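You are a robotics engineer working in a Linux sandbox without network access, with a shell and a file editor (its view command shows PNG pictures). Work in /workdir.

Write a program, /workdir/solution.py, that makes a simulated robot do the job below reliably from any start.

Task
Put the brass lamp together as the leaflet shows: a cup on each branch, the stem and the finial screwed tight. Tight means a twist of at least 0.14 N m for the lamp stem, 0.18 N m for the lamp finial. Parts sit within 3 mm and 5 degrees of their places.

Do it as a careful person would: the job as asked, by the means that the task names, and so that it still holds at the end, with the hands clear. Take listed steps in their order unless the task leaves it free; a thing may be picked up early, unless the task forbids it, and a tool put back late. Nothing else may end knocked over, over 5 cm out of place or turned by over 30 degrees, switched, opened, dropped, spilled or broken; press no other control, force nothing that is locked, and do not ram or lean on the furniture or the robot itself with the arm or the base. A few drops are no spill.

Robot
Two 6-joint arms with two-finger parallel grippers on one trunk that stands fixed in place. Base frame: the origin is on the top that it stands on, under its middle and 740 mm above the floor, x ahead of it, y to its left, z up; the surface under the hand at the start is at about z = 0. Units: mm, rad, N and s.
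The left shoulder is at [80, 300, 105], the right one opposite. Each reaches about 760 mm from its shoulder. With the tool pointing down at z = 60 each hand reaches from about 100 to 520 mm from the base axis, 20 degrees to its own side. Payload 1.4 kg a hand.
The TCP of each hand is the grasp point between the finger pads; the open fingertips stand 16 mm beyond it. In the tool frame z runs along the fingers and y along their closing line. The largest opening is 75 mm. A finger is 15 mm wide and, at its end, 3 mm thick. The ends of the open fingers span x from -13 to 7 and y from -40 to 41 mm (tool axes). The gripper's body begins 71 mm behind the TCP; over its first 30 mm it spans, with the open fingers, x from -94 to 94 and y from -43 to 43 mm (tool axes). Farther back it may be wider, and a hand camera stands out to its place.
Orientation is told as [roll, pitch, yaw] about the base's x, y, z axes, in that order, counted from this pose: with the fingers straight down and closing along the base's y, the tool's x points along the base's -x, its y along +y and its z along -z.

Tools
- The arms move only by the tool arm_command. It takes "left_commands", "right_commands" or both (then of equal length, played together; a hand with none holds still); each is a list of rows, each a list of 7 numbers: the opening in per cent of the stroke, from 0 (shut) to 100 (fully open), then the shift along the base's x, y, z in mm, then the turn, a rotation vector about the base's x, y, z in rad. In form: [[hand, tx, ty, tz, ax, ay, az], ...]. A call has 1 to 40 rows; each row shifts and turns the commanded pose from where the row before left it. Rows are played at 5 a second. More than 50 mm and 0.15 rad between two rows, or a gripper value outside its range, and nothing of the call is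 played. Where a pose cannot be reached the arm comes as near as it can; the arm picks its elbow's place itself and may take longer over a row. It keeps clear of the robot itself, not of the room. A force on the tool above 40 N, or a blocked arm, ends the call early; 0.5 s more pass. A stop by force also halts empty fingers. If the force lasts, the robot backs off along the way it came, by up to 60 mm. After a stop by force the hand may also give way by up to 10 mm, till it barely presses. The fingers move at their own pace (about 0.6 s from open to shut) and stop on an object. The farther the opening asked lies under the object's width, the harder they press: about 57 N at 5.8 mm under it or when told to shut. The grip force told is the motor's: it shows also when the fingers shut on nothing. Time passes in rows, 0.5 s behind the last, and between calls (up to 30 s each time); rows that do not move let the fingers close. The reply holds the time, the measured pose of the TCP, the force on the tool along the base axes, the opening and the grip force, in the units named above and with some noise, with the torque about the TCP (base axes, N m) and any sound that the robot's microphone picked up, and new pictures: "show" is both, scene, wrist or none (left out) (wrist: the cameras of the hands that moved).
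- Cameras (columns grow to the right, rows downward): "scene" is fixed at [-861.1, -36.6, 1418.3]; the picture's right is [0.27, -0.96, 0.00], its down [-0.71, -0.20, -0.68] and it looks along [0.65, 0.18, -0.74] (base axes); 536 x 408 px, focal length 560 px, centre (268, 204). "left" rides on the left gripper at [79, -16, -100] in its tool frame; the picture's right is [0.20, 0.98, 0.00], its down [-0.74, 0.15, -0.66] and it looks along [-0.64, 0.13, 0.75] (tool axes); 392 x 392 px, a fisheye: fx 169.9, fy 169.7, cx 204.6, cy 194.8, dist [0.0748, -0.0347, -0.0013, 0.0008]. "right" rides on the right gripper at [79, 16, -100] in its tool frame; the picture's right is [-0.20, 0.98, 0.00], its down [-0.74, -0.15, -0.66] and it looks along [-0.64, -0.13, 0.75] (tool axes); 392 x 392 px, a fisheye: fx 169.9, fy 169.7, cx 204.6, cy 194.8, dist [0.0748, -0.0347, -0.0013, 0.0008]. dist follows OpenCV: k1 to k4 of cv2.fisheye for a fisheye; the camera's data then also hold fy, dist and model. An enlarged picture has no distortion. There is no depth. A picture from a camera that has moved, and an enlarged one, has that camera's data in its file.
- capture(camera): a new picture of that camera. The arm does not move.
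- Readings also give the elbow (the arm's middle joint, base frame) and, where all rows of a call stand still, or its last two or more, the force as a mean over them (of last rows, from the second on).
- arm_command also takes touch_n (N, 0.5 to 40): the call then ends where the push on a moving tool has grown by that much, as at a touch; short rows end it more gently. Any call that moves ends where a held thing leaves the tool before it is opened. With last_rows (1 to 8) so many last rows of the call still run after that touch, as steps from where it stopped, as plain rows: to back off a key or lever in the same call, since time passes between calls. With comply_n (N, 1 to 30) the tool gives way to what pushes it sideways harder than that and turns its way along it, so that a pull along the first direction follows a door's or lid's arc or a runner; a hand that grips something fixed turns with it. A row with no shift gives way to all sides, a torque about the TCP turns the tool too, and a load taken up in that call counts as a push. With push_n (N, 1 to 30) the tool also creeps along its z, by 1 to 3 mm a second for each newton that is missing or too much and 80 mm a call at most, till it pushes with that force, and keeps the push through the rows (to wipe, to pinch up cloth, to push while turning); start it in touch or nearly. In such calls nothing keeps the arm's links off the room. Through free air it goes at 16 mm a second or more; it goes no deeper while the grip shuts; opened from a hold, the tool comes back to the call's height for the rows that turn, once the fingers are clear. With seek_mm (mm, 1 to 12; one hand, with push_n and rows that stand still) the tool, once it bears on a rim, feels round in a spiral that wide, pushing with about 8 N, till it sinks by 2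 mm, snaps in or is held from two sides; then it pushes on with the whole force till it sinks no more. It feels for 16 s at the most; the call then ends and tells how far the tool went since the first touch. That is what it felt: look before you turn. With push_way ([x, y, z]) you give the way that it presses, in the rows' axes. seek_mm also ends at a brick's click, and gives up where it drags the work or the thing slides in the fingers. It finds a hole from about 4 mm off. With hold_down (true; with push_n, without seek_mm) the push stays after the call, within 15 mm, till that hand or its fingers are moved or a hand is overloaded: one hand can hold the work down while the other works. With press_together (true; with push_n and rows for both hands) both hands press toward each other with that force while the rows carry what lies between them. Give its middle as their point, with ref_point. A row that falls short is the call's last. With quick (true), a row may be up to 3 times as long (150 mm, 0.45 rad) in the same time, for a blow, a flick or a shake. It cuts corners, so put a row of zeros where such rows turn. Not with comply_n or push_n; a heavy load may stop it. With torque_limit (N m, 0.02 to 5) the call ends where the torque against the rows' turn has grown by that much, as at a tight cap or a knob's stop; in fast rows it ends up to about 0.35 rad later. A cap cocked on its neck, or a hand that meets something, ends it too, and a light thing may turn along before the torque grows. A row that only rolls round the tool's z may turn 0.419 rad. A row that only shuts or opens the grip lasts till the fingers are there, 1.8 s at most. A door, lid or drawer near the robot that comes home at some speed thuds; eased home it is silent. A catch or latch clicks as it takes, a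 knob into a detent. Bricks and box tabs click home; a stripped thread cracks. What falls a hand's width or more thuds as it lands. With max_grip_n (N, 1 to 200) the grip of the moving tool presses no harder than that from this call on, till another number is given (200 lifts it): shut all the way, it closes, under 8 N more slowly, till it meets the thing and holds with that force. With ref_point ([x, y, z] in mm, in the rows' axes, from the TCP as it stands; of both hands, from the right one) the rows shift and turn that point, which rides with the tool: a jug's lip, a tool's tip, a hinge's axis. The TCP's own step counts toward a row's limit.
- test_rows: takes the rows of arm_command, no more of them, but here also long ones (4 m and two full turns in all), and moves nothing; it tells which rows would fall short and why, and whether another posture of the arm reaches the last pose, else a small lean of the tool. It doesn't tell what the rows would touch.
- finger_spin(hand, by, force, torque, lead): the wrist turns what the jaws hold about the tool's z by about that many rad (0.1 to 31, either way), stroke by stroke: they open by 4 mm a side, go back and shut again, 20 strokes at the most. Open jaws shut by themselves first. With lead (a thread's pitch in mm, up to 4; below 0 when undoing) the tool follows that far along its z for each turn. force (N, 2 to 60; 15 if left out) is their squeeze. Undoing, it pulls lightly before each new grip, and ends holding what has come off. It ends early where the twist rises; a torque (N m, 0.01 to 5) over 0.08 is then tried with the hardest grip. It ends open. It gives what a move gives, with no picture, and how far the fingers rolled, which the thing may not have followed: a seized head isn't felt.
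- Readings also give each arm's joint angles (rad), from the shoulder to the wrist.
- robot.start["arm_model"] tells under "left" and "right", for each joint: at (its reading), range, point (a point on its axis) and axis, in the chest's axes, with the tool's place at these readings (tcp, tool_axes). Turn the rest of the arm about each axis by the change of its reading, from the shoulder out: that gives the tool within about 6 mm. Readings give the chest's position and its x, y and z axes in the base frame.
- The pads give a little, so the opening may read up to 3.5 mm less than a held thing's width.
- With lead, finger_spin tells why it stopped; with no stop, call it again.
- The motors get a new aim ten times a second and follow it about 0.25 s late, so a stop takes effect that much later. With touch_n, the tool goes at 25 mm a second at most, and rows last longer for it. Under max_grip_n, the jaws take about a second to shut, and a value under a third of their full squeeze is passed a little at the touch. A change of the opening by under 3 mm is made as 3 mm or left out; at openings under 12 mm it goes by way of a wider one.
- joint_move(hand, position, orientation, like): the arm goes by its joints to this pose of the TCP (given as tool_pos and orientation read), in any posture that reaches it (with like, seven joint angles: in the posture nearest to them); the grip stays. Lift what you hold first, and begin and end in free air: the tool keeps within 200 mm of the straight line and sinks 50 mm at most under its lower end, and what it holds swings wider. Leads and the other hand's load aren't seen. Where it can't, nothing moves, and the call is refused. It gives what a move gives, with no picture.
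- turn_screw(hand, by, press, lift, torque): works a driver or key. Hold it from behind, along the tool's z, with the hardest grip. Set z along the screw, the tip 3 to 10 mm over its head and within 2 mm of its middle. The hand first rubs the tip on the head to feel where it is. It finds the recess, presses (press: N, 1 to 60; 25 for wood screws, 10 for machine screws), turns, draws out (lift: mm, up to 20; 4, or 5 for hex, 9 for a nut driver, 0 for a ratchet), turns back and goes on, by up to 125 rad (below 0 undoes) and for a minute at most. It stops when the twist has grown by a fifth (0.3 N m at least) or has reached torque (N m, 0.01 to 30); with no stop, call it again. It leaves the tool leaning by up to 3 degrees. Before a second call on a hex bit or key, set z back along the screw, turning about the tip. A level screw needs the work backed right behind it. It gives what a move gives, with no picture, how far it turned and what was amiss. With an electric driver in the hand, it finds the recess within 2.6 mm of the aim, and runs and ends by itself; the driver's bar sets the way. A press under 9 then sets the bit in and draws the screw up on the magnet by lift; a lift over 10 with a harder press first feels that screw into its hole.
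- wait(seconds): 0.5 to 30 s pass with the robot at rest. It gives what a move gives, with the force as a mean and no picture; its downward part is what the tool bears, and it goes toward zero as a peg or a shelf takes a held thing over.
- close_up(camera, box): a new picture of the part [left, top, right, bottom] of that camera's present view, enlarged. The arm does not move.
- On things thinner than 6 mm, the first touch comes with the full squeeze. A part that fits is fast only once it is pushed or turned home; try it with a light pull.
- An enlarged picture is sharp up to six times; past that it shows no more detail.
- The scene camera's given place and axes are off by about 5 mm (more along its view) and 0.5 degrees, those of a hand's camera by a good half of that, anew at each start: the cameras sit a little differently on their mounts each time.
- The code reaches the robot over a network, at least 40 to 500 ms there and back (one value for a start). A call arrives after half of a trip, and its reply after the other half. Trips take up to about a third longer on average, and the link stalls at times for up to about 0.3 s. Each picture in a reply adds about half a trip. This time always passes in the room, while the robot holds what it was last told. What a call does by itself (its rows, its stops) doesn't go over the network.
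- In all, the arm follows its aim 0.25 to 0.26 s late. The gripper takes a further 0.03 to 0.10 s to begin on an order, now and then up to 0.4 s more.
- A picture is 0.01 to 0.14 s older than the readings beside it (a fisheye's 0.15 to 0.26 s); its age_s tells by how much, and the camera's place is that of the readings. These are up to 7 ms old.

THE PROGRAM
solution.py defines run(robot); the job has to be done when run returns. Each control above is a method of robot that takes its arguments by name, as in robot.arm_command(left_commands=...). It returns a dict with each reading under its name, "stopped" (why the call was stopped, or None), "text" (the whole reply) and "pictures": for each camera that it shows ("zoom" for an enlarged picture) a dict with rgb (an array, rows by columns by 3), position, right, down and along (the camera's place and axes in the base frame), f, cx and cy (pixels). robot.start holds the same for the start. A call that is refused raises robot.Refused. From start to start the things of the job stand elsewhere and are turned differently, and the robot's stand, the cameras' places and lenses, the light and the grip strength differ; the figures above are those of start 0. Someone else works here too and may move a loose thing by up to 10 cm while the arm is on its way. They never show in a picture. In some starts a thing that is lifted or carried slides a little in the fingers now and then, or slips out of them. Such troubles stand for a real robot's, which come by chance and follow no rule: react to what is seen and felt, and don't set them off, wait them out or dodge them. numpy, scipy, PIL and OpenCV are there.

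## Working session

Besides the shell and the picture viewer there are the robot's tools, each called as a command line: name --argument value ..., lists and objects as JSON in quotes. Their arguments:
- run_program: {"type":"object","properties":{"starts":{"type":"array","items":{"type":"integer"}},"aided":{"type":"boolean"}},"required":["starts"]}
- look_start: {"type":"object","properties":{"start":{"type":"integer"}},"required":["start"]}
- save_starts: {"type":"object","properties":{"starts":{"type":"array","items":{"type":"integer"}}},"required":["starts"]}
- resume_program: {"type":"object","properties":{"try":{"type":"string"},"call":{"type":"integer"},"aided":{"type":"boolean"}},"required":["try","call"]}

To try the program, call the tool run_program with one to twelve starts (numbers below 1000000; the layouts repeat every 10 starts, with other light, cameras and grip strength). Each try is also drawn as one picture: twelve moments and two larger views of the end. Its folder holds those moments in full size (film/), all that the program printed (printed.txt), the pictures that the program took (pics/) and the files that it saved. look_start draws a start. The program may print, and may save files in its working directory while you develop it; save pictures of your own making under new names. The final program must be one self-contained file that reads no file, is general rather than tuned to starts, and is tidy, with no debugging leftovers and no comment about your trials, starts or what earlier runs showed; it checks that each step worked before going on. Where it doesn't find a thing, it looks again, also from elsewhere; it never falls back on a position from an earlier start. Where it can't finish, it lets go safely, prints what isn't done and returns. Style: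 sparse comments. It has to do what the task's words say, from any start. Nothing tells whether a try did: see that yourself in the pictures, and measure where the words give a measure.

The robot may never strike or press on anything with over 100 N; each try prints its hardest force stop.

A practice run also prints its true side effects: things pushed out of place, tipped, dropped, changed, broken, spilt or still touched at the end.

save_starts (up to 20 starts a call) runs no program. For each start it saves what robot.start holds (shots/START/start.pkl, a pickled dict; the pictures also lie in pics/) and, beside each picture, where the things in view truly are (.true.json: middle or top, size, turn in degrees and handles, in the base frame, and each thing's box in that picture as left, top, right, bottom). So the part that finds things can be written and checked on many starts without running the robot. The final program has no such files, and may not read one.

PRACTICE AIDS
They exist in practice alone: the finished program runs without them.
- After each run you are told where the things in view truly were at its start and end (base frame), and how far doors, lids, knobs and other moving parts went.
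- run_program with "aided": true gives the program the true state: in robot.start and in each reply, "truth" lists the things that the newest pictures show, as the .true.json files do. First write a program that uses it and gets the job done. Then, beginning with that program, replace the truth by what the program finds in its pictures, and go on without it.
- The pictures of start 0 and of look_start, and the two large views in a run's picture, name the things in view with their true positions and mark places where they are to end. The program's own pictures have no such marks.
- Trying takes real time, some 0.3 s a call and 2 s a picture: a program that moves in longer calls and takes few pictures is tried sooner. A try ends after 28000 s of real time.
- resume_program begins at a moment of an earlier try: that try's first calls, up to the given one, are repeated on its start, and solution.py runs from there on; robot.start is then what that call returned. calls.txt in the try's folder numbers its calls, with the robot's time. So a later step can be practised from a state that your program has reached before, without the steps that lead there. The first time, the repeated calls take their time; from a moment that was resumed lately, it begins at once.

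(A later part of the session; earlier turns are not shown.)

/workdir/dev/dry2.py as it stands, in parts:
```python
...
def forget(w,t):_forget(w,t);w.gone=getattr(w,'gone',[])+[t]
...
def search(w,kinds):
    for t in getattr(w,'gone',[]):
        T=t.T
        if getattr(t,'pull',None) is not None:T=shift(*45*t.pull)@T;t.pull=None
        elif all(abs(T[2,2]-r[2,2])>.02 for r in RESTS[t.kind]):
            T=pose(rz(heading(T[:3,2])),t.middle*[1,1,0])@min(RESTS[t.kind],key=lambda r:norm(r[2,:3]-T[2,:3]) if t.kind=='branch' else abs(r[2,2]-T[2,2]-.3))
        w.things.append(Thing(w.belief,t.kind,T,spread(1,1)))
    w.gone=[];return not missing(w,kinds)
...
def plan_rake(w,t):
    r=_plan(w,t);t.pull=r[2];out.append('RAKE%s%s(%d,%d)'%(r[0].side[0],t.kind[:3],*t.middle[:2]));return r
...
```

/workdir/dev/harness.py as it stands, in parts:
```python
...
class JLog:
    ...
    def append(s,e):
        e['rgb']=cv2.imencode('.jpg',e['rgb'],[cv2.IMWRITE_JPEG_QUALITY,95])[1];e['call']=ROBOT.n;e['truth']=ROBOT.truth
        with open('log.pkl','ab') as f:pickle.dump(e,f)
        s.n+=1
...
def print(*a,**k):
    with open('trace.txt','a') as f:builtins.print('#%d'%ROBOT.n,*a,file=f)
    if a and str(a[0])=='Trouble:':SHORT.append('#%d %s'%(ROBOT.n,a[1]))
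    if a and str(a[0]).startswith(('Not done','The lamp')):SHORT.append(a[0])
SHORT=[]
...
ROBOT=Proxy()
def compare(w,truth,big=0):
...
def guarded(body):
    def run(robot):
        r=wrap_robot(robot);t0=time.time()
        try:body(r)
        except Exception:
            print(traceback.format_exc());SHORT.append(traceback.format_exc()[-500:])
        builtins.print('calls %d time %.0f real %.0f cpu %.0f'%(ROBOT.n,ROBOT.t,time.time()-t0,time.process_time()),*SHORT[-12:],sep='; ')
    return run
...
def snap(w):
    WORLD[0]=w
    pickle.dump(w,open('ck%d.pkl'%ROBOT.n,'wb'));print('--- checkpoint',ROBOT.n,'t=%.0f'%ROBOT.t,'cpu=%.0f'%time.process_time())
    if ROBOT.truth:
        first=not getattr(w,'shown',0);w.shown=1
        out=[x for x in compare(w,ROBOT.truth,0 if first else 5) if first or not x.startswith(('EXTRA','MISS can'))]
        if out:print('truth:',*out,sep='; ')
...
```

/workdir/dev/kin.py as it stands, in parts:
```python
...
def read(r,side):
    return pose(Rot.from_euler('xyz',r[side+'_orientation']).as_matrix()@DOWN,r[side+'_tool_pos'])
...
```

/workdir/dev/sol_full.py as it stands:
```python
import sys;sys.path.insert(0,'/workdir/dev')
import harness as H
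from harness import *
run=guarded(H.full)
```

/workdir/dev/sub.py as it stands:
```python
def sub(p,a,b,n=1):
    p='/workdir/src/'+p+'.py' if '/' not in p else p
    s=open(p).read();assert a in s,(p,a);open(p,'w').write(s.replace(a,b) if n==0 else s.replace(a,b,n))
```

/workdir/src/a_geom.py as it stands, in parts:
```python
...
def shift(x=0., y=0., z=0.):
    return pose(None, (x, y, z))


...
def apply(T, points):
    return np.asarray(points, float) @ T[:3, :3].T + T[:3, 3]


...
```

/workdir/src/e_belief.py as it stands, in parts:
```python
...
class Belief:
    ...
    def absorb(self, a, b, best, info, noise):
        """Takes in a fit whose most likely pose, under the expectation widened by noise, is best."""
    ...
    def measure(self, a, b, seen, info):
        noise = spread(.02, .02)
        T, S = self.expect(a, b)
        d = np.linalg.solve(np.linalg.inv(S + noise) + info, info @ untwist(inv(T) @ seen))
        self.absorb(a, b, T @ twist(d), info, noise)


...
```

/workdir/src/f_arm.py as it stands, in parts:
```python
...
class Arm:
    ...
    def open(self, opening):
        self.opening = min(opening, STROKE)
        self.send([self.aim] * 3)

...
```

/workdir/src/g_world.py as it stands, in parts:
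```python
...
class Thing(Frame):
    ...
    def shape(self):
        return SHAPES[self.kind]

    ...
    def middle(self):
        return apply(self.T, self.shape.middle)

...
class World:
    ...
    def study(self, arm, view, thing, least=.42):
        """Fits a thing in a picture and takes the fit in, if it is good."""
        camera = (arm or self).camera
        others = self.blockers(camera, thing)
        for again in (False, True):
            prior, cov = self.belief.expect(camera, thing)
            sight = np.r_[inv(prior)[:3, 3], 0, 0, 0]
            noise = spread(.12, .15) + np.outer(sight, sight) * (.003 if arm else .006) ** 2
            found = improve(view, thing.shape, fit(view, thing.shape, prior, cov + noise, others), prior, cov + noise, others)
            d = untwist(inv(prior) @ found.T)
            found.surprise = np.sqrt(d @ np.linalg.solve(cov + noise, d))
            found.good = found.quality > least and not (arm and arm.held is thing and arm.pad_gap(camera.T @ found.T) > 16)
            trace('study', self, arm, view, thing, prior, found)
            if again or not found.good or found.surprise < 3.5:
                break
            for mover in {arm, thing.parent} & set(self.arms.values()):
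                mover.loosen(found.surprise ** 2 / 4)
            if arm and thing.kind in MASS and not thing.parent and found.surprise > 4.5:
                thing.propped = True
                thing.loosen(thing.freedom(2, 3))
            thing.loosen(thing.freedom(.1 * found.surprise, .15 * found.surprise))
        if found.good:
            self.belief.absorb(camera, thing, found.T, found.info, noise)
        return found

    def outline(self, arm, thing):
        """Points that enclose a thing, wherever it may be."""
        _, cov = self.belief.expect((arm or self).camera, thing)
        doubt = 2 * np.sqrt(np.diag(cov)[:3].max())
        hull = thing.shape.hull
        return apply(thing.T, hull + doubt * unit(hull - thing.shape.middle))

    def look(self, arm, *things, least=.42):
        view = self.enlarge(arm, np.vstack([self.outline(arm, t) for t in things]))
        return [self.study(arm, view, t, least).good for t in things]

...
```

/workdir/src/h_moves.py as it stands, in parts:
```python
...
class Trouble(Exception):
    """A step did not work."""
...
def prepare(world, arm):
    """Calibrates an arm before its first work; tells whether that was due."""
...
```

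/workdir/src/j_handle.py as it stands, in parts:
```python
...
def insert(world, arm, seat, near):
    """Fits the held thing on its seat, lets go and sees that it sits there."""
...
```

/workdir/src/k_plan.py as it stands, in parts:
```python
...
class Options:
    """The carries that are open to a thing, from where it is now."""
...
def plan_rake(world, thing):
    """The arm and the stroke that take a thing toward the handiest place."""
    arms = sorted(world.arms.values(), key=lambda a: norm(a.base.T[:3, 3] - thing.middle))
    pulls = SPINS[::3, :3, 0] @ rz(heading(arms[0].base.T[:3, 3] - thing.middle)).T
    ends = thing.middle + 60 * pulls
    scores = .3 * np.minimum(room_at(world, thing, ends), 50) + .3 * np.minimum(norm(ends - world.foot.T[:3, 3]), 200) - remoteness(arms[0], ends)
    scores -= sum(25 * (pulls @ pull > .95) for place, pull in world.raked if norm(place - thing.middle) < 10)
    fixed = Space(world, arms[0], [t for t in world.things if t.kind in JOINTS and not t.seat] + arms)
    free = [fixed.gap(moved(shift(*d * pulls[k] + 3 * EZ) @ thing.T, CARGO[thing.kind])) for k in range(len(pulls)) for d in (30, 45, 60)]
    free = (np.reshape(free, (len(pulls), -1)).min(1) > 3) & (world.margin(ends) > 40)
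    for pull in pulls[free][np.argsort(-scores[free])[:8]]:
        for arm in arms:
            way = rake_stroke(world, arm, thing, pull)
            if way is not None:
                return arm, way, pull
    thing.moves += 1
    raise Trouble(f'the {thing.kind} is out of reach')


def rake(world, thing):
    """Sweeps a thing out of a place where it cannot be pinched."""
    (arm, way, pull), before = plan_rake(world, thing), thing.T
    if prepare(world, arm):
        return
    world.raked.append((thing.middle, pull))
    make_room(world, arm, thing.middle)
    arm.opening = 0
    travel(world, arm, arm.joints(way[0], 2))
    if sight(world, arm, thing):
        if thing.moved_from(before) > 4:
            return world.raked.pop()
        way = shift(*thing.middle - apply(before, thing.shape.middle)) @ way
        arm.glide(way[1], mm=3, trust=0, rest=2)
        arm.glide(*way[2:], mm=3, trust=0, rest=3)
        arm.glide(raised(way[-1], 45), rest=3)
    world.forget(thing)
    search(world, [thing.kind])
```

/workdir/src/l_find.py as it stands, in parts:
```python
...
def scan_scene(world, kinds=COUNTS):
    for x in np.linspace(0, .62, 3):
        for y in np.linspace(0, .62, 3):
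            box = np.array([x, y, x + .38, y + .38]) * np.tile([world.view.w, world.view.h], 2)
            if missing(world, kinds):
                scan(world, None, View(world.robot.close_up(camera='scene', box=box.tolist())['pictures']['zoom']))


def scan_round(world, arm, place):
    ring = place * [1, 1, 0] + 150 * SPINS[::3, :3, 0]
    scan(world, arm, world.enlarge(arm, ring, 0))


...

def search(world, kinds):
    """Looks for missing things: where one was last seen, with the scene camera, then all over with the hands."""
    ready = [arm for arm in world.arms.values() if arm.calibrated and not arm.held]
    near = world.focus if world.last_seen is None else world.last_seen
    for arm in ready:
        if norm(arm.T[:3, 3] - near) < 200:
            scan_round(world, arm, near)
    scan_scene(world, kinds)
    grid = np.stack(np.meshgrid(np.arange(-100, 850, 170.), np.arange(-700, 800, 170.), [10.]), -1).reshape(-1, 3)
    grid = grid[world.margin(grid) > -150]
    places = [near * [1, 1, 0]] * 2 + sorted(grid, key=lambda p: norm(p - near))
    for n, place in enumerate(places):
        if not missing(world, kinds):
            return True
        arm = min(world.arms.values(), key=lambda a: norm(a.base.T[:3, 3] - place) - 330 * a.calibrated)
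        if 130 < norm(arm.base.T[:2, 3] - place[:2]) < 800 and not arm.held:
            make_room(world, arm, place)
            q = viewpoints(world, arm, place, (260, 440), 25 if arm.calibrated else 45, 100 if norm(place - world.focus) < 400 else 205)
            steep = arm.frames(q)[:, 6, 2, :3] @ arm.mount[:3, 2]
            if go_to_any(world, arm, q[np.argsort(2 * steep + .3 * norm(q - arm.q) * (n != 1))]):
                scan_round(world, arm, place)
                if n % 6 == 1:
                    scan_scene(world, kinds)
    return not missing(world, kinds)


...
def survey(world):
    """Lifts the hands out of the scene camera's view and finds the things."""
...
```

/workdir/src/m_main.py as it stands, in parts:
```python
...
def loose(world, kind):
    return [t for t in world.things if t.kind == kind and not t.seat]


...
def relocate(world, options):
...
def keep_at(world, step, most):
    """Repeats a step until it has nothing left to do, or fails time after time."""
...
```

```bash
cd /workdir && for d in runs/0{36,39,40,42,44}_start*; do [ -f $d/trace.txt ] && grep -m1 "truth:" $d/trace.txt | grep -oE "[a-z]+ \[[^]]*\] t[0-9.]+p" | sed "s|^|$(basename $d | sed s/_start/:/) |"; done | paste - - - | cut -c1-200; echo; echo "later, big:"; for d in runs/0{39,40,42,44}_start*; do grep "truth:" $d/trace.txt | tail -n +2| grep -oE "[a-z]+ \[[^]]*\] t[0-9.]+p" | sort -u | sed "s|^|$(basename $d | sed s/_start/:/) |"; done | paste - - - | cut -c1-200
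```

```text
036:57 branch [ 3.  4. -1.] t0.88p	036:62 spacer [ 1.  0. -6.] t0.70p	036:63 branch [ 5.  1. -2.] t0.78p
036:65 branch [ 7.  2. -7.] t0.84p	036:65 stem [ 8.  4. -2.] t0.98p	036:66 branch [ 1.  6. -3.] t1.07p
039:103 branch [-1.  1. -1.] t0.78p	039:106 branch [ 4.  3. -9.] t1.00p	039:106 branch [-7. -6.  0.] t0.92p
040:114 branch [ 0.  2. -1.] t1.00p	040:114 stem [-1. -3. -5.] t0.93p	040:116 branch [ 2.  5. -8.] t1.01p
040:125 branch [ 4. -3. -4.] t0.81p	040:125 stem [ 3. -2. -4.] t0.93p	040:127 branch [ -2.  -3. -12.] t0.95p
042:124 branch [ 2. -0. -1.] t1.00p	042:124 stem [ 3. -0. -1.] t0.87p	042:126 branch [ 2.  3. -6.] t1.04p
042:133 branch [-6.  4. -7.] t0.66p	042:134 branch [3. 3. 0.] t0.97p	042:134 stem [ 4.  2. -2.] t0.74p
042:137 branch [ 21.   1. -19.] t0.78p	044:153 branch [ -8. -10.  -2.] t0.90p	044:154 branch [12.  1. -1.] t1.02p
044:154 stem [13. -4. -4.] t0.96p	044:155 branch [ 22.   6. -19.] t0.79p	044:155 stem [10.  4. -5.] t0.94p
044:157 branch [ 28.   8. -18.] t0.79p		

later, big:
039:106 bowl [ 2. -6.  1.] t1.04p	039:106 bowl [ 4. -4.  1.] t1.04p	039:106 branch [ 0. -5.  0.] t0.92p
039:106 branch [ 0. -5. -0.] t1.00p	039:106 branch [ 0. -7. -0.] t0.92p	039:106 branch [ 1. -5.  0.] t0.92p
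039:106 branch [ 1. -5. -0.] t1.00p	039:106 branch [ 1. -6. -0.] t1.00p	039:106 branch [ 1. -7. -0.] t1.00p
039:106 branch [ 1. -8.  0.] t0.92p	039:106 branch [ 2. -6. -0.] t1.00p	039:106 branch [ 2. -7. -0.] t1.00p
039:106 branch [ 3. -7. -0.] t1.00p	039:106 branch [ 4.  3. -9.] t1.00p	039:106 branch [ 4. -4.  0.] t0.92p
039:106 branch [ 5. -4. -0.] t1.00p	039:106 branch [-0. -5.  0.] t0.92p	039:106 branch [-0. -6.  0.] t0.92p
039:106 branch [-0. -7.  0.] t0.92p	039:106 branch [-1. -5. -0.] t1.00p	039:106 branch [-1. -6.  1.] t1.00p
039:106 branch [-6. -4.  0.] t0.92p	039:106 branch [-7. -6.  0.] t0.92p	039:106 cup [ 0. -5.  1.] t1.08p
039:106 cup [ 3. -4.  1.] t1.08p	039:106 cup [-0. -5.  1.] t1.08p	039:106 cup [-0. -7.  1.] t1.08p
039:106 cup [-1. -5.  1.] t1.08p	039:106 cup [-1. -6.  1.] t1.08p	039:106 cup [-1. -6.  2.] t1.08p
039:106 cup [-1. -7.  1.] t1.08p	039:106 spacer [ 1. -5.  1.] t1.00p	039:106 spacer [ 4. -3.  1.] t1.00p
039:110 branch [ 9.  3. -0.] t0.99p	039:110 branch [10.  3. -0.] t0.99p	039:110 branch [10.  4.  0.] t0.99p
039:110 branch [10.  5.  0.] t0.99p	039:110 branch [11.  4.  0.] t0.99p	039:110 branch [12.  4.  0.] t0.99p
039:110 branch [12.  5.  0.] t0.99p	039:110 cup [10.  3. -1.] t1.11p	039:110 cup [10.  4. -1.] t1.11p
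039:110 cup [11.  4. -1.] t1.11p	039:112 bowl [6. 9. 0.] t0.90p	039:112 bowl [7. 9. 0.] t0.90p
039:112 branch [ 2. 13.  0.] t1.03p	039:112 branch [ 4. 10. -0.] t1.05p	039:112 branch [ 5.  8. -0.] t1.05p
039:112 branch [ 5.  9. -0.] t1.05p	039:112 branch [ 6.  8. -0.] t1.05p	039:112 branch [ 6.  9. -0.] t1.03p
039:112 branch [ 6.  9. -0.] t1.05p	039:112 branch [ 7.  8. -0.] t1.05p	039:112 branch [ 7.  9. -0.] t0.88p
039:112 branch [ 7.  9. -0.] t1.03p	039:112 branch [ 7.  9. -0.] t1.05p	039:112 branch [ 7. 10.  0.] t1.03p
039:112 branch [ 7. 11. -0.] t1.03p	039:112 branch [ 8.  9. -0.] t0.88p	039:112 branch [ 9.  8. -0.] t1.05p
039:112 branch [ 9.  9. -0.] t0.88p	039:112 branch [10.  7. -0.] t1.05p	039:112 branch [10.  8. -0.] t1.05p
039:112 branch [10.  9.  0.] t0.88p	039:112 branch [10.  9.  0.] t1.03p	039:112 branch [12.  9.  0.] t0.88p
039:112 branch [3. 9. 2.] t1.05p	039:112 branch [4. 9. 2.] t1.05p	039:112 branch [6. 8. 0.] t1.03p
039:112 branch [7. 8. 0.] t0.88p	039:112 branch [7. 8. 0.] t1.05p	039:112 branch [7. 9. 0.] t0.88p
039:112 branch [7. 9. 0.] t1.03p	039:112 branch [7. 9. 0.] t1.05p	039:112 branch [8. 8. 0.] t0.88p
039:112 branch [8. 8. 0.] t1.05p	039:112 branch [8. 9. 0.] t0.88p	039:112 branch [9. 9. 0.] t0.88p
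039:112 branch [9. 9. 0.] t1.03p	039:112 cup [ 3.  9. -1.] t1.08p	039:112 cup [ 5.  7. -1.] t1.08p
039:112 cup [ 5.  8. -1.] t1.08p	039:112 cup [ 6.  7. -1.] t1.08p	039:112 cup [ 6.  8. -1.] t1.08p
039:112 cup [ 6.  9. -0.] t1.08p	039:112 cup [ 7.  7. -1.] t1.08p	039:112 cup [ 7.  8. -0.] t1.08p
039:112 cup [ 7.  8. -1.] t1.08p	039:112 cup [ 8.  8. -0.] t1.09p	039:112 cup [ 8.  8. -1.] t1.08p
039:112 cup [ 8.  9. -0.] t1.09p	039:112 cup [ 9.  9. -0.] t1.09p	039:112 cup [10. 10. -0.] t1.09p
039:112 dish [ 5. 10.  1.] t1.02p	039:112 dish [5. 9. 1.] t1.02p	039:112 dish [6. 9. 1.] t1.02p
039:112 spacer [6. 8. 1.] t1.10p	039:112 spacer [6. 9. 1.] t1.10p	039:112 spacer [7. 9. 1.] t1.10p
039:112 stem [ 6.  8. -0.] t0.91p	039:112 stem [ 6.  9. -0.] t0.91p	039:112 stem [ 6. 10.  0.] t0.91p
039:112 stem [ 6. 10. -0.] t0.91p	039:112 stem [-1. 11. -2.] t0.91p	040:114 branch [-5.  1.  0.] t0.87p
040:114 branch [-5.  2.  0.] t0.87p	040:114 branch [-5.  2.  0.] t1.00p	040:114 branch [-6.  1.  0.] t0.87p
040:114 branch [-6.  2.  0.] t0.87p	040:114 branch [-6.  2.  0.] t1.00p	040:114 branch [-6.  3.  0.] t0.87p
040:114 stem [-1. -5. -5.] t0.93p	040:114 stem [-1. -5. -6.] t0.93p	040:114 stem [-1. -6. -5.] t0.93p
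040:114 stem [-2. -3. -5.] t0.93p	040:114 stem [-2. -4. -5.] t0.93p	040:114 stem [-2. -4. -6.] t0.93p
040:114 stem [-2. -5. -6.] t0.93p	040:114 stem [-3. -3. -5.] t0.93p	040:116 branch [ 2.  5. -8.] t1.01p
040:122 bowl [1. 6. 0.] t1.00p	040:122 branch [1. 5. 0.] t1.02p	040:122 branch [1. 6. 0.] t1.02p
040:122 branch [2. 6. 0.] t1.02p	040:122 cup [-0.  5.  0.] t1.09p	040:122 cup [-0.  6.  0.] t1.09p
040:122 cup [0. 6. 0.] t1.09p	040:122 cup [1. 6. 0.] t1.09p	040:122 finial [2. 6. 1.] t0.97p
040:125 branch [ 1. -3. -5.] t0.81p	040:125 branch [ 1. -4. -5.] t0.81p	040:125 branch [ 2. -3. -5.] t0.81p
040:125 branch [-0. -2. -5.] t0.81p	040:125 stem [ 0. -3. -5.] t0.93p	040:125 stem [ 1. -3. -4.] t0.93p
040:127 branch [ -2.  -3. -12.] t0.95p	040:127 branch [ -2.  -4. -12.] t0.95p	040:127 branch [ -3.  -5. -12.] t0.95p
042:126 branch [ 2.  3. -6.] t1.04p	042:129 branch [-5.  0.  0.] t0.96p	042:129 branch [-5. -0.  0.] t0.96p
042:129 branch [-5. -0. -0.] t0.96p	042:129 branch [-5. -1. -0.] t0.96p	042:129 branch [-5. -3. -0.] t0.96p
042:129 branch [-7. -2. -0.] t0.96p	042:129 finial [-5. -0. -0.] t0.97p	042:129 finial [-6. -2.  0.] t0.97p
042:133 bowl [-5.  2.  1.] t1.01p	042:133 bowl [-5.  3.  0.] t1.01p	042:133 branch [-1.  3. -5.] t0.66p
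042:133 branch [-2.  1. -5.] t0.66p	042:133 branch [-3.  3. -6.] t0.66p	042:133 branch [-4.  3.  0.] t0.96p
042:133 branch [-4.  3. -0.] t0.96p	042:133 branch [-5.  1.  0.] t0.66p	042:133 branch [-5.  2.  0.] t0.96p
042:133 branch [-5.  3.  0.] t0.96p	042:133 branch [-5.  4. -6.] t0.66p	042:133 branch [-6.  1.  0.] t0.96p
042:133 branch [-6.  3. -0.] t0.96p	042:133 branch [-6.  4. -7.] t0.66p	042:133 branch [-7.  3.  0.] t0.96p
042:133 cup [-5.  2.  0.] t1.08p	042:133 cup [-5.  3.  0.] t1.08p	042:133 cup [-6.  3.  0.] t1.08p
042:133 spacer [-4.  3.  0.] t0.85p	042:133 spacer [-4.  3.  1.] t0.85p	042:137 branch [ 21.   1. -19.] t0.78p
042:137 branch [-5. -2. -2.] t0.78p	042:137 branch [-6. -2.  0.] t0.78p	042:137 branch [-7. -1. -0.] t0.78p
042:137 branch [-7. -2.  0.] t0.97p	042:137 branch [-7. -2. -0.] t0.78p	042:137 branch [-7. -4.  0.] t0.78p
042:137 branch [-7. -4. -0.] t0.78p	042:137 branch [-8. -2.  0.] t0.97p	042:137 branch [-8. -4.  0.] t0.78p
042:137 branch [-8. -4.  0.] t0.97p	042:137 branch [-8. -4.  1.] t0.97p	042:137 branch [-8. -5.  0.] t0.97p
042:137 cup [-6. -2.  0.] t1.00p	042:137 cup [-6. -4.  0.] t1.00p	042:137 cup [-7. -1.  0.] t1.00p
042:137 cup [-7. -1. -0.] t1.00p	042:137 cup [-7. -2. -0.] t1.00p	042:137 cup [-8. -1.  0.] t0.94p
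042:137 cup [-8. -1.  1.] t0.94p	042:137 cup [-8. -2.  1.] t0.94p	042:137 cup [-8. -4.  0.] t0.94p
042:137 cup [-8. -4.  1.] t0.94p	042:137 cup [-9. -3.  0.] t0.94p	042:137 cup [-9. -4.  0.] t0.94p
042:137 dish [-6. -1. -0.] t0.67p	042:137 dish [-7. -1. -0.] t0.67p	042:137 dish [-7. -2. -0.] t0.67p
044:142 bowl [1. 7. 1.] t0.72p	044:142 branch [ 2.  8. -0.] t0.98p	044:142 branch [ 3.  8. -0.] t0.98p
044:142 branch [1. 7. 0.] t0.98p	044:142 branch [2. 7. 0.] t0.98p	044:142 branch [2. 8. 0.] t0.98p
044:142 branch [3. 9. 0.] t0.98p	044:142 cup [ 0.  7. -0.] t0.81p	044:142 cup [ 1.  8. -0.] t0.81p
044:142 cup [ 1.  9. -0.] t0.81p	044:142 cup [ 2.  8. -0.] t0.81p	044:142 cup [ 3.  8. -0.] t0.81p
044:142 cup [ 3.  9. -0.] t0.81p	044:142 cup [-0.  8.  0.] t1.09p	044:142 cup [0. 8. 2.] t1.08p
044:142 cup [0. 9. 1.] t1.09p	044:142 cup [1. 7. 1.] t1.08p	044:142 cup [1. 8. 0.] t1.09p
044:142 cup [1. 8. 1.] t1.08p	044:142 cup [1. 8. 1.] t1.09p	044:142 cup [1. 8. 2.] t1.08p
044:142 cup [1. 9. 0.] t1.09p	044:142 cup [1. 9. 1.] t1.09p	044:142 finial [ 1.  8. -0.] t0.99p
044:142 finial [1. 7. 0.] t0.99p	044:151 branch [-1. -5.  0.] t0.83p	044:151 branch [-1. -6.  0.] t0.83p
044:151 branch [-2. -4.  0.] t0.83p	044:151 branch [-2. -5.  0.] t0.83p	044:151 branch [-2. -6.  0.] t0.83p
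044:151 branch [-3. -4.  0.] t0.83p	044:151 branch [-3. -5.  0.] t0.83p	044:151 branch [-4. -4.  0.] t0.83p
044:151 dish [-3.  1.  6.] t0.71p	044:151 finial [-2. -6.  0.] t0.88p	044:151 finial [-2. -7. -1.] t0.88p
044:151 stem [ 3. -5.  0.] t0.94p	044:151 stem [-1. -6. -0.] t0.94p	044:151 stem [-1. -6. -1.] t0.94p
044:151 stem [-2. -6. -1.] t0.94p	044:153 branch [-2. -5.  1.] t0.90p	044:153 branch [-2. -6.  0.] t1.03p
044:153 branch [-2. -6.  1.] t0.90p	044:153 branch [-2. -7.  0.] t1.03p	044:153 branch [-2. -7.  1.] t0.90p
044:153 branch [-3. -6.  0.] t1.03p	044:153 branch [-3. -7.  0.] t1.03p	044:153 branch [-3. -8. -2.] t0.90p
044:153 branch [-3. -9. -2.] t0.90p	044:153 dish [-2. -6. -0.] t1.03p	044:153 dish [10. 17. 14.] t1.03p
044:154 branch [ 9. -0.  0.] t1.02p	044:154 branch [10.  0.  0.] t1.02p	044:154 branch [10.  1.  0.] t1.02p
044:154 branch [10. -0.  0.] t1.02p	044:154 branch [11.  0.  0.] t1.02p	044:154 branch [11.  1.  0.] t1.02p
044:154 branch [11.  1. -0.] t1.02p	044:154 branch [11.  1. -1.] t1.02p	044:154 branch [11. -0.  0.] t1.02p
044:154 branch [12.  1.  0.] t1.02p	044:154 branch [12.  1. -0.] t1.02p	044:154 branch [9. 0. 0.] t1.02p
044:154 branch [9. 1. 0.] t1.02p	044:154 stem [ 9.  0. -0.] t0.96p	044:154 stem [ 9.  1. -0.] t0.96p
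044:154 stem [10.  0. -0.] t0.96p	044:154 stem [10.  1.  0.] t0.96p	044:154 stem [10. -0.  0.] t0.96p
044:154 stem [10. -0. -0.] t0.96p	044:154 stem [10. -0. -1.] t0.96p	044:154 stem [10. -4. -3.] t0.96p
044:154 stem [10. -4. -4.] t0.96p	044:154 stem [10. -5. -4.] t0.96p	044:154 stem [11.  0. -0.] t0.96p
044:154 stem [11. -4. -3.] t0.96p	044:154 stem [11. -4. -4.] t0.96p	044:154 stem [12. -4. -4.] t0.96p
044:154 stem [13. -4. -4.] t0.96p	044:155 branch [ 17.   8. -20.] t0.79p	044:155 branch [ 18.   7. -20.] t0.79p
044:155 branch [1. 6. 0.] t0.79p	044:155 branch [1. 7. 0.] t0.79p	044:155 stem [ 3.  4. -0.] t0.94p
044:155 stem [ 5.  6. -5.] t0.94p	044:155 stem [ 5.  7. -6.] t0.94p	044:155 stem [ 6.  5. -5.] t0.94p
044:155 stem [ 6.  5. -6.] t0.94p	044:155 stem [ 6.  6. -6.] t0.94p	044:155 stem [ 6.  7. -6.] t0.94p
044:155 stem [ 7.  5. -6.] t0.94p	044:157 branch [ 28.   8. -18.] t0.79p	044:157 branch [3. 4. 0.] t0.79p
044:157 branch [3. 5. 0.] t0.79p		
```

```bash
cd /workdir && cp -r src dev/src_bak9 && cd dev && python - <<'E'
from sub import sub
sub('g_world','''        if found.good:
            self.belief.absorb(camera, thing, found.T, found.info, noise)
        return found
''','''        if found.good:
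            self.belief.absorb(camera, thing, found.T, found.info, noise)
        if thing.propped and not thing.parent:
            self.ground(thing)
        return found

    def ground(self, thing):
        """Takes in that a leaning thing, whose distance a picture leaves vague, cannot reach below the table."""
        up = thing.T[2, :3]
        lowest = min(thing.shape.hull, key=up.dot)
        sunk, rise = -apply(thing.T, lowest)[2], np.r_[up, np.cross(lowest, up)]
        if sunk > 1.5:
            self.belief.measure(None, thing, shift(z=sunk) @ thing.T, np.outer(rise, rise) / 2)
''')
sub('k_plan','''    """The arm and the stroke that take a thing toward the handiest place."""''','''    """The arm, the stroke and the way that take a thing toward the handiest place, or None."""''')
sub('k_plan','''                return arm, way, pull
    thing.moves += 1
    raise Trouble(f'the {thing.kind} is out of reach')
''','''                return arm, way, pull
''')
sub('k_plan','''    (arm, way, pull), before = plan_rake(world, thing), thing.T
    if prepare(world, arm):''','''    plan, before = plan_rake(world, thing), thing.T
    if not plan:
        thing.moves += 1
        # it may lie otherwise than it seemed from afar
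        if world.setbacks % 3 == 1:
            world.forget(thing)
            search(world, [thing.kind], afar=False)
        raise Trouble(f'the {thing.kind} is out of reach')
    arm, way, pull = plan
    if prepare(world, arm):''')
sub('l_find','def search(world, kinds):','def search(world, kinds, afar=True):')
sub('l_find','''            scan_round(world, arm, near)
    scan_scene(world, kinds)
''','''            scan_round(world, arm, near)
    if afar:
        scan_scene(world, kinds)
''')
E
grep -n "plan_rake\|def search" *.py | grep -v built_ ; python - <<'E'
exec(open('/workdir/dev/lib.py').read())
print({k:len(s.hull) for k,s in SHAPES.items()})
E
cd /workdir && cat > solution.py <<'E'
import sys;sys.path.insert(0,'/workdir/dev')
import harness as H
from harness import *
def body(robot):
    w=World(robot);survey(w);snap(w)
    keep_at(w,get_ready,4);search(w,[*JOINTS,'rack']);snap(w)
    SHORT.append(str([x for x in compare(w,ROBOT.truth) if x.endswith('p')]))
    w.ground=lambda t:None
    t=loose(w,'spacer')[0];t.propped=True;t.local=shift(23,8,-29)@t.local
    def step(w):
        t=loose(w,'spacer')[0];o=Options(w,t)
        if o.here:return False
        relocate(w,o);return True
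    keep_at(w,step,10)
    r=robot.capture(camera='scene')
    SHORT.append(str([t.middle.round() for t in loose(w,'spacer')]))
run=guarded(body)
E
```

```text
dry.py:3:def search(w,k):pass
dry2.py:48:def search(w,kinds):
dry2.py:63:_plan=plan_rake
dry2.py:64:def plan_rake(w,t):
{'foot': 85, 'branch': 49, 'cup': 60, 'dish': 60, 'spacer': 120, 'bowl': 100, 'stem': 100, 'finial': 100, 'rack': 14, 'can': 60}
```

run_program --starts '[164,137,155,157]' --aided true

```text
start 164: the program ran to its end; ended at 87 s after 117 calls; force stops 0; side effects: none; picture: runs/047_start164/film.png
truly, at the start (base frame, mm): lamp foot middle [410.0, 156.0, 60.0], turned -135.0 degrees; lamp branch middle [761.0, 364.0, 21.0], turned 141.0 degrees; oil cup middle [268.0, 168.0, 16.0], turned -120.0 degrees; lamp branch middle [662.0, 557.0, 21.0], turned 123.0 degrees; oil cup middle [200.0, -144.0, 16.0], turned -149.0 degrees; lamp branch middle [519.0, 485.0, 21.0], turned -35.0 degrees; oil cup middle [207.0, 235.0, 16.0], turned -72.0 degrees; lamp branch middle [564.0, 154.0, 21.0], turned -42.0 degrees; oil cup middle [490.0, 37.0, 16.0], turned -65.0 degrees; lamp branch middle [252.0, 334.0, 21.0], turned -14.0 degrees; oil cup middle [251.0, -1.0, 16.0], turned 158.0 degrees; drip dish middle [338.0, 256.0, 5.0], turned -28.0 degrees; ball spacer middle [420.0, 487.0, 11.0], turned 59.0 degrees; oil bowl middle [321.0, -226.0, 11.0], turned 125.0 degrees; lamp stem middle [482.0, 243.0, 16.0], turned 113.0 degrees; lamp finial middle [663.0, 269.0, 13.0], turned 142.0 degrees
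truly, at the end (base frame, mm): lamp foot middle [410.0, 156.0, 60.0], turned -135.0 degrees; lamp branch middle [761.0, 364.0, 21.0], turned 141.0 degrees; oil cup middle [268.0, 168.0, 16.0], turned -120.0 degrees; lamp branch middle [662.0, 557.0, 21.0], turned 123.0 degrees; oil cup middle [200.0, -144.0, 16.0], turned -149.0 degrees; lamp branch middle [519.0, 485.0, 21.0], turned -35.0 degrees; oil cup middle [207.0, 235.0, 16.0], turned -72.0 degrees; lamp branch middle [564.0, 154.0, 21.0], turned -42.0 degrees; oil cup middle [490.0, 37.0, 16.0], turned -65.0 degrees; lamp branch middle [252.0, 334.0, 21.0], turned -14.0 degrees; oil cup middle [251.0, -1.0, 16.0], turned 158.0 degrees; drip dish middle [338.0, 256.0, 5.0], turned -28.0 degrees; ball spacer middle [420.0, 487.0, 11.0], turned 59.0 degrees; oil bowl middle [321.0, -226.0, 11.0], turned 125.0 degrees; lamp stem middle [482.0, 243.0, 16.0], turned 113.0 degrees; lamp finial middle [663.0, 269.0, 13.0], turned 142.0 degrees
calls 117 time 86 real 91 cpu 24; ['branch [4. 4. 0.] t0.98p', 'stem [ 6.  2. -1.] t0.79p']; #108 the spacer is out of reach; #114 the spacer is out of reach; [array([424., 489.,  11.])]

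start 137: the program ran to its end; ended at 81 s after 100 calls; force stops 0; side effects: none; picture: runs/047_start137/film.png
truly, at the start (base frame, mm): lamp foot middle [339.0, 156.0, 60.0], turned -135.0 degrees; lamp branch middle [565.0, 420.0, 33.0], turned -157.0 degrees; oil cup middle [297.0, 270.0, 16.0], turned -46.0 degrees; lamp branch middle [306.0, 468.0, 21.0], turned 16.0 degrees; oil cup middle [109.0, -62.0, 16.0], turned -65.0 degrees; lamp branch middle [707.0, 249.0, 21.0], turned -53.0 degrees; oil cup middle [124.0, 173.0, 16.0], turned 162.0 degrees; lamp branch middle [210.0, 234.0, 21.0], turned 98.0 degrees; oil cup middle [397.0, 1.0, 16.0], turned -178.0 degrees; lamp branch middle [563.0, 190.0, 21.0], turned 98.0 degrees; oil cup middle [154.0, 20.0, 16.0], turned -54.0 degrees; drip dish middle [288.0, -65.0, 5.0], turned 128.0 degrees; ball spacer middle [479.0, 132.0, 11.0], turned -94.0 degrees; oil bowl middle [308.0, -226.0, 11.0], turned 46.0 degrees; lamp stem middle [586.0, 306.0, 14.0], turned 11.0 degrees; lamp finial middle [445.0, 217.0, 13.0], turned 102.0 degrees
truly, at the end (base frame, mm): lamp foot middle [339.0, 156.0, 60.0], turned -135.0 degrees; lamp branch middle [565.0, 420.0, 33.0], turned -157.0 degrees; oil cup middle [297.0, 270.0, 16.0], turned -46.0 degrees; lamp branch middle [306.0, 468.0, 21.0], turned 16.0 degrees; oil cup middle [109.0, -62.0, 16.0], turned -65.0 degrees; lamp branch middle [707.0, 249.0, 21.0], turned -53.0 degrees; oil cup middle [124.0, 173.0, 16.0], turned 162.0 degrees; lamp branch middle [210.0, 234.0, 21.0], turned 98.0 degrees; oil cup middle [397.0, 1.0, 16.0], turned -178.0 degrees; lamp branch middle [563.0, 190.0, 21.0], turned 98.0 degrees; oil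 cup middle [154.0, 20.0, 16.0], turned -54.0 degrees; drip dish middle [288.0, -65.0, 5.0], turned 128.0 degrees; ball spacer middle [479.0, 132.0, 11.0], turned -94.0 degrees; oil bowl middle [308.0, -226.0, 11.0], turned 46.0 degrees; lamp stem middle [586.0, 306.0, 14.0], turned 11.0 degrees; lamp finial middle [445.0, 217.0, 13.0], turned 102.0 degrees
calls 100 time 80 real 86 cpu 28; ['branch [ 1. -3. -5.] t0.78p']; #90 the spacer is out of reach; #97 the spacer is out of reach; [array([473., 129.,  11.])]

start 155: the program ran to its end; ended at 106 s after 99 calls; force stops 0; side effects: none; picture: runs/047_start155/film.png
truly, at the start (base frame, mm): lamp foot middle [382.0, 190.0, 60.0], turned -138.0 degrees; lamp branch middle [703.0, 477.0, 21.0], turned -128.0 degrees; oil cup middle [486.0, 56.0, 16.0], turned -71.0 degrees; lamp branch middle [320.0, 344.0, 21.0], turned -33.0 degrees; oil cup middle [295.0, 3.0, 16.0], turned 52.0 degrees; lamp branch middle [494.0, 243.0, 21.0], turned -40.0 degrees; oil cup middle [110.0, 133.0, 16.0], turned 123.0 degrees; lamp branch middle [530.0, 455.0, 34.0], turned -109.0 degrees; oil cup middle [249.0, 269.0, 16.0], turned 35.0 degrees; lamp branch middle [620.0, 373.0, 21.0], turned -134.0 degrees; oil cup middle [122.0, -66.0, 16.0], turned 128.0 degrees; drip dish middle [250.0, 142.0, 5.0], turned -140.0 degrees; ball spacer middle [557.0, 130.0, 11.0], turned -76.0 degrees; oil bowl middle [177.0, 35.0, 11.0], turned 36.0 degrees; lamp stem middle [419.0, 493.0, 14.0], turned 5.0 degrees; lamp finial middle [800.0, 355.0, 13.0], turned -137.0 degrees
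truly, at the end (base frame, mm): lamp foot middle [382.0, 190.0, 60.0], turned -138.0 degrees; lamp branch middle [703.0, 477.0, 21.0], turned -128.0 degrees; oil cup middle [486.0, 56.0, 16.0], turned -71.0 degrees; lamp branch middle [320.0, 344.0, 21.0], turned -33.0 degrees; oil cup middle [295.0, 3.0, 16.0], turned 52.0 degrees; lamp branch middle [494.0, 243.0, 21.0], turned -40.0 degrees; oil cup middle [110.0, 133.0, 16.0], turned 123.0 degrees; lamp branch middle [530.0, 455.0, 34.0], turned -109.0 degrees; oil cup middle [249.0, 269.0, 16.0], turned 35.0 degrees; lamp branch middle [620.0, 373.0, 21.0], turned -134.0 degrees; oil cup middle [122.0, -66.0, 16.0], turned 128.0 degrees; drip dish middle [250.0, 142.0, 5.0], turned -140.0 degrees; ball spacer middle [557.0, 130.0, 11.0], turned -76.0 degrees; oil bowl middle [177.0, 35.0, 11.0], turned 36.0 degrees; lamp stem middle [419.0, 493.0, 14.0], turned 5.0 degrees; lamp finial middle [800.0, 355.0, 13.0], turned -137.0 degrees
calls 99 time 105 real 91 cpu 24; ['branch [14.  4. -9.] t0.78p', 'stem [10.  3. -5.] t0.94p']; #90 the spacer is out of reach; #96 the spacer is out of reach; [array([567., 134.,  11.])]

start 157: the program ran to its end; ended at 104 s after 131 calls; force stops 0; side effects: none; picture: runs/047_start157/film.png
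truly, at the start (base frame, mm): lamp foot middle [339.0, 156.0, 60.0], turned -135.0 degrees; lamp branch middle [565.0, 420.0, 33.0], turned -157.0 degrees; oil cup middle [297.0, 270.0, 16.0], turned -46.0 degrees; lamp branch middle [306.0, 468.0, 21.0], turned 16.0 degrees; oil cup middle [109.0, -62.0, 16.0], turned -65.0 degrees; lamp branch middle [707.0, 249.0, 21.0], turned -53.0 degrees; oil cup middle [124.0, 173.0, 16.0], turned 162.0 degrees; lamp branch middle [210.0, 234.0, 21.0], turned 98.0 degrees; oil cup middle [397.0, 1.0, 16.0], turned -178.0 degrees; lamp branch middle [563.0, 190.0, 21.0], turned 98.0 degrees; oil cup middle [154.0, 20.0, 16.0], turned -54.0 degrees; drip dish middle [288.0, -65.0, 5.0], turned 128.0 degrees; ball spacer middle [479.0, 132.0, 11.0], turned -94.0 degrees; oil bowl middle [308.0, -226.0, 11.0], turned 46.0 degrees; lamp stem middle [586.0, 306.0, 14.0], turned 11.0 degrees; lamp finial middle [445.0, 217.0, 13.0], turned 102.0 degrees
truly, at the end (base frame, mm): lamp foot middle [339.0, 156.0, 60.0], turned -135.0 degrees; lamp branch middle [565.0, 420.0, 33.0], turned -157.0 degrees; oil cup middle [297.0, 270.0, 16.0], turned -46.0 degrees; lamp branch middle [306.0, 468.0, 21.0], turned 16.0 degrees; oil cup middle [109.0, -62.0, 16.0], turned -65.0 degrees; lamp branch middle [707.0, 249.0, 21.0], turned -53.0 degrees; oil cup middle [124.0, 173.0, 16.0], turned 162.0 degrees; lamp branch middle [210.0, 234.0, 21.0], turned 98.0 degrees; oil cup middle [397.0, 1.0, 16.0], turned -178.0 degrees; lamp branch middle [563.0, 190.0, 21.0], turned 98.0 degrees; oil cup middle [154.0, 20.0, 16.0], turned -54.0 degrees; drip dish middle [288.0, -65.0, 5.0], turned 128.0 degrees; ball spacer middle [479.0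, 132.0, 11.0], turned -94.0 degrees; oil bowl middle [308.0, -226.0, 11.0], turned 46.0 degrees; lamp stem middle [586.0, 306.0, 14.0], turned 11.0 degrees; lamp finial middle [445.0, 217.0, 13.0], turned 102.0 degrees
calls 131 time 103 real 103 cpu 32; ['branch [11.  4. -5.] t0.79p']; #120 the spacer is out of reach; #127 the spacer is out of reach; [array([483., 133.,  11.])]
```

```bash
cd /workdir
sed -n 45,75p dev/dry2.py; cat dev/build.py; cp dev/sol_full.py solution.py
```

```text
_forget=World.forget
def forget(w,t):_forget(w,t);w.gone=getattr(w,'gone',[])+[t]
World.forget=forget
def search(w,kinds):
    for t in getattr(w,'gone',[]):
        T=t.T
        if getattr(t,'pull',None) is not None:T=shift(*45*t.pull)@T;t.pull=None
        elif all(abs(T[2,2]-r[2,2])>.02 for r in RESTS[t.kind]):
            T=pose(rz(heading(T[:3,2])),t.middle*[1,1,0])@min(RESTS[t.kind],key=lambda r:norm(r[2,:3]-T[2,:3]) if t.kind=='branch' else abs(r[2,2]-T[2,2]-.3))
        w.things.append(Thing(w.belief,t.kind,T,spread(1,1)))
    w.gone=[];return not missing(w,kinds)
def found_on(w,s):return False
def calibrate(w,arm):
    n=0
    for _ in range(3):
        q=viewpoints(w,arm,w.foot.middle,(200,330),45,100);n+=bool(len(q)) and go_to_any(w,arm,q)
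    if not n:raise Trouble('no viewpoint')
    arm.calibrated=True;out.append('CAL'+arm.side[0])
_plan=plan_rake
def plan_rake(w,t):
    r=_plan(w,t);t.pull=r[2];out.append('RAKE%s%s(%d,%d)'%(r[0].side[0],t.kind[:3],*t.middle[:2]));return r
def screw(w,arm,t,tool,width,arc):
    make_room(w,arm,t.middle);approach(w,arm,t,raised(tool,t.seat.bite),width+14);t.local=t.seat.local;arm.width=width;let_go(arm)
    out.append('%s:arc%d,w%d'%(arm.side[0],arc/DEG,width))
def trace(what,*a):
    if what=='carry':
        side,kind,m,_,to,seat,score,width=a
        out.append('%s%s%s%s:%.0f'%('R'*(side=='right'),kind[:3],'' if seat else '(%d,%d>%d,%d)'%(*m[:2],*to[:2]),'' if abs(width-PINCHES[kind][0][2])<.1 else '[%d]'%width,score))
def print(*a):out.append('!<%s>'%a[-1])
out=[]
if __name__=='__main__':
import glob,re,sys
parts=[open(f).read().strip('\n') for f in sorted(glob.glob('/workdir/src/[a-z]_*.py'))]
text='\n\n\n'.join(parts)+'\n'
text=re.sub(r'^ *trace\(.*\n','',text,flags=re.M)
compile(text,'solution','exec')
out=sys.argv[1] if len(sys.argv)>1 else '/workdir/solution.py'
open(out,'w').write(text);print(len(text.split('\n')),'lines ->',out)
```

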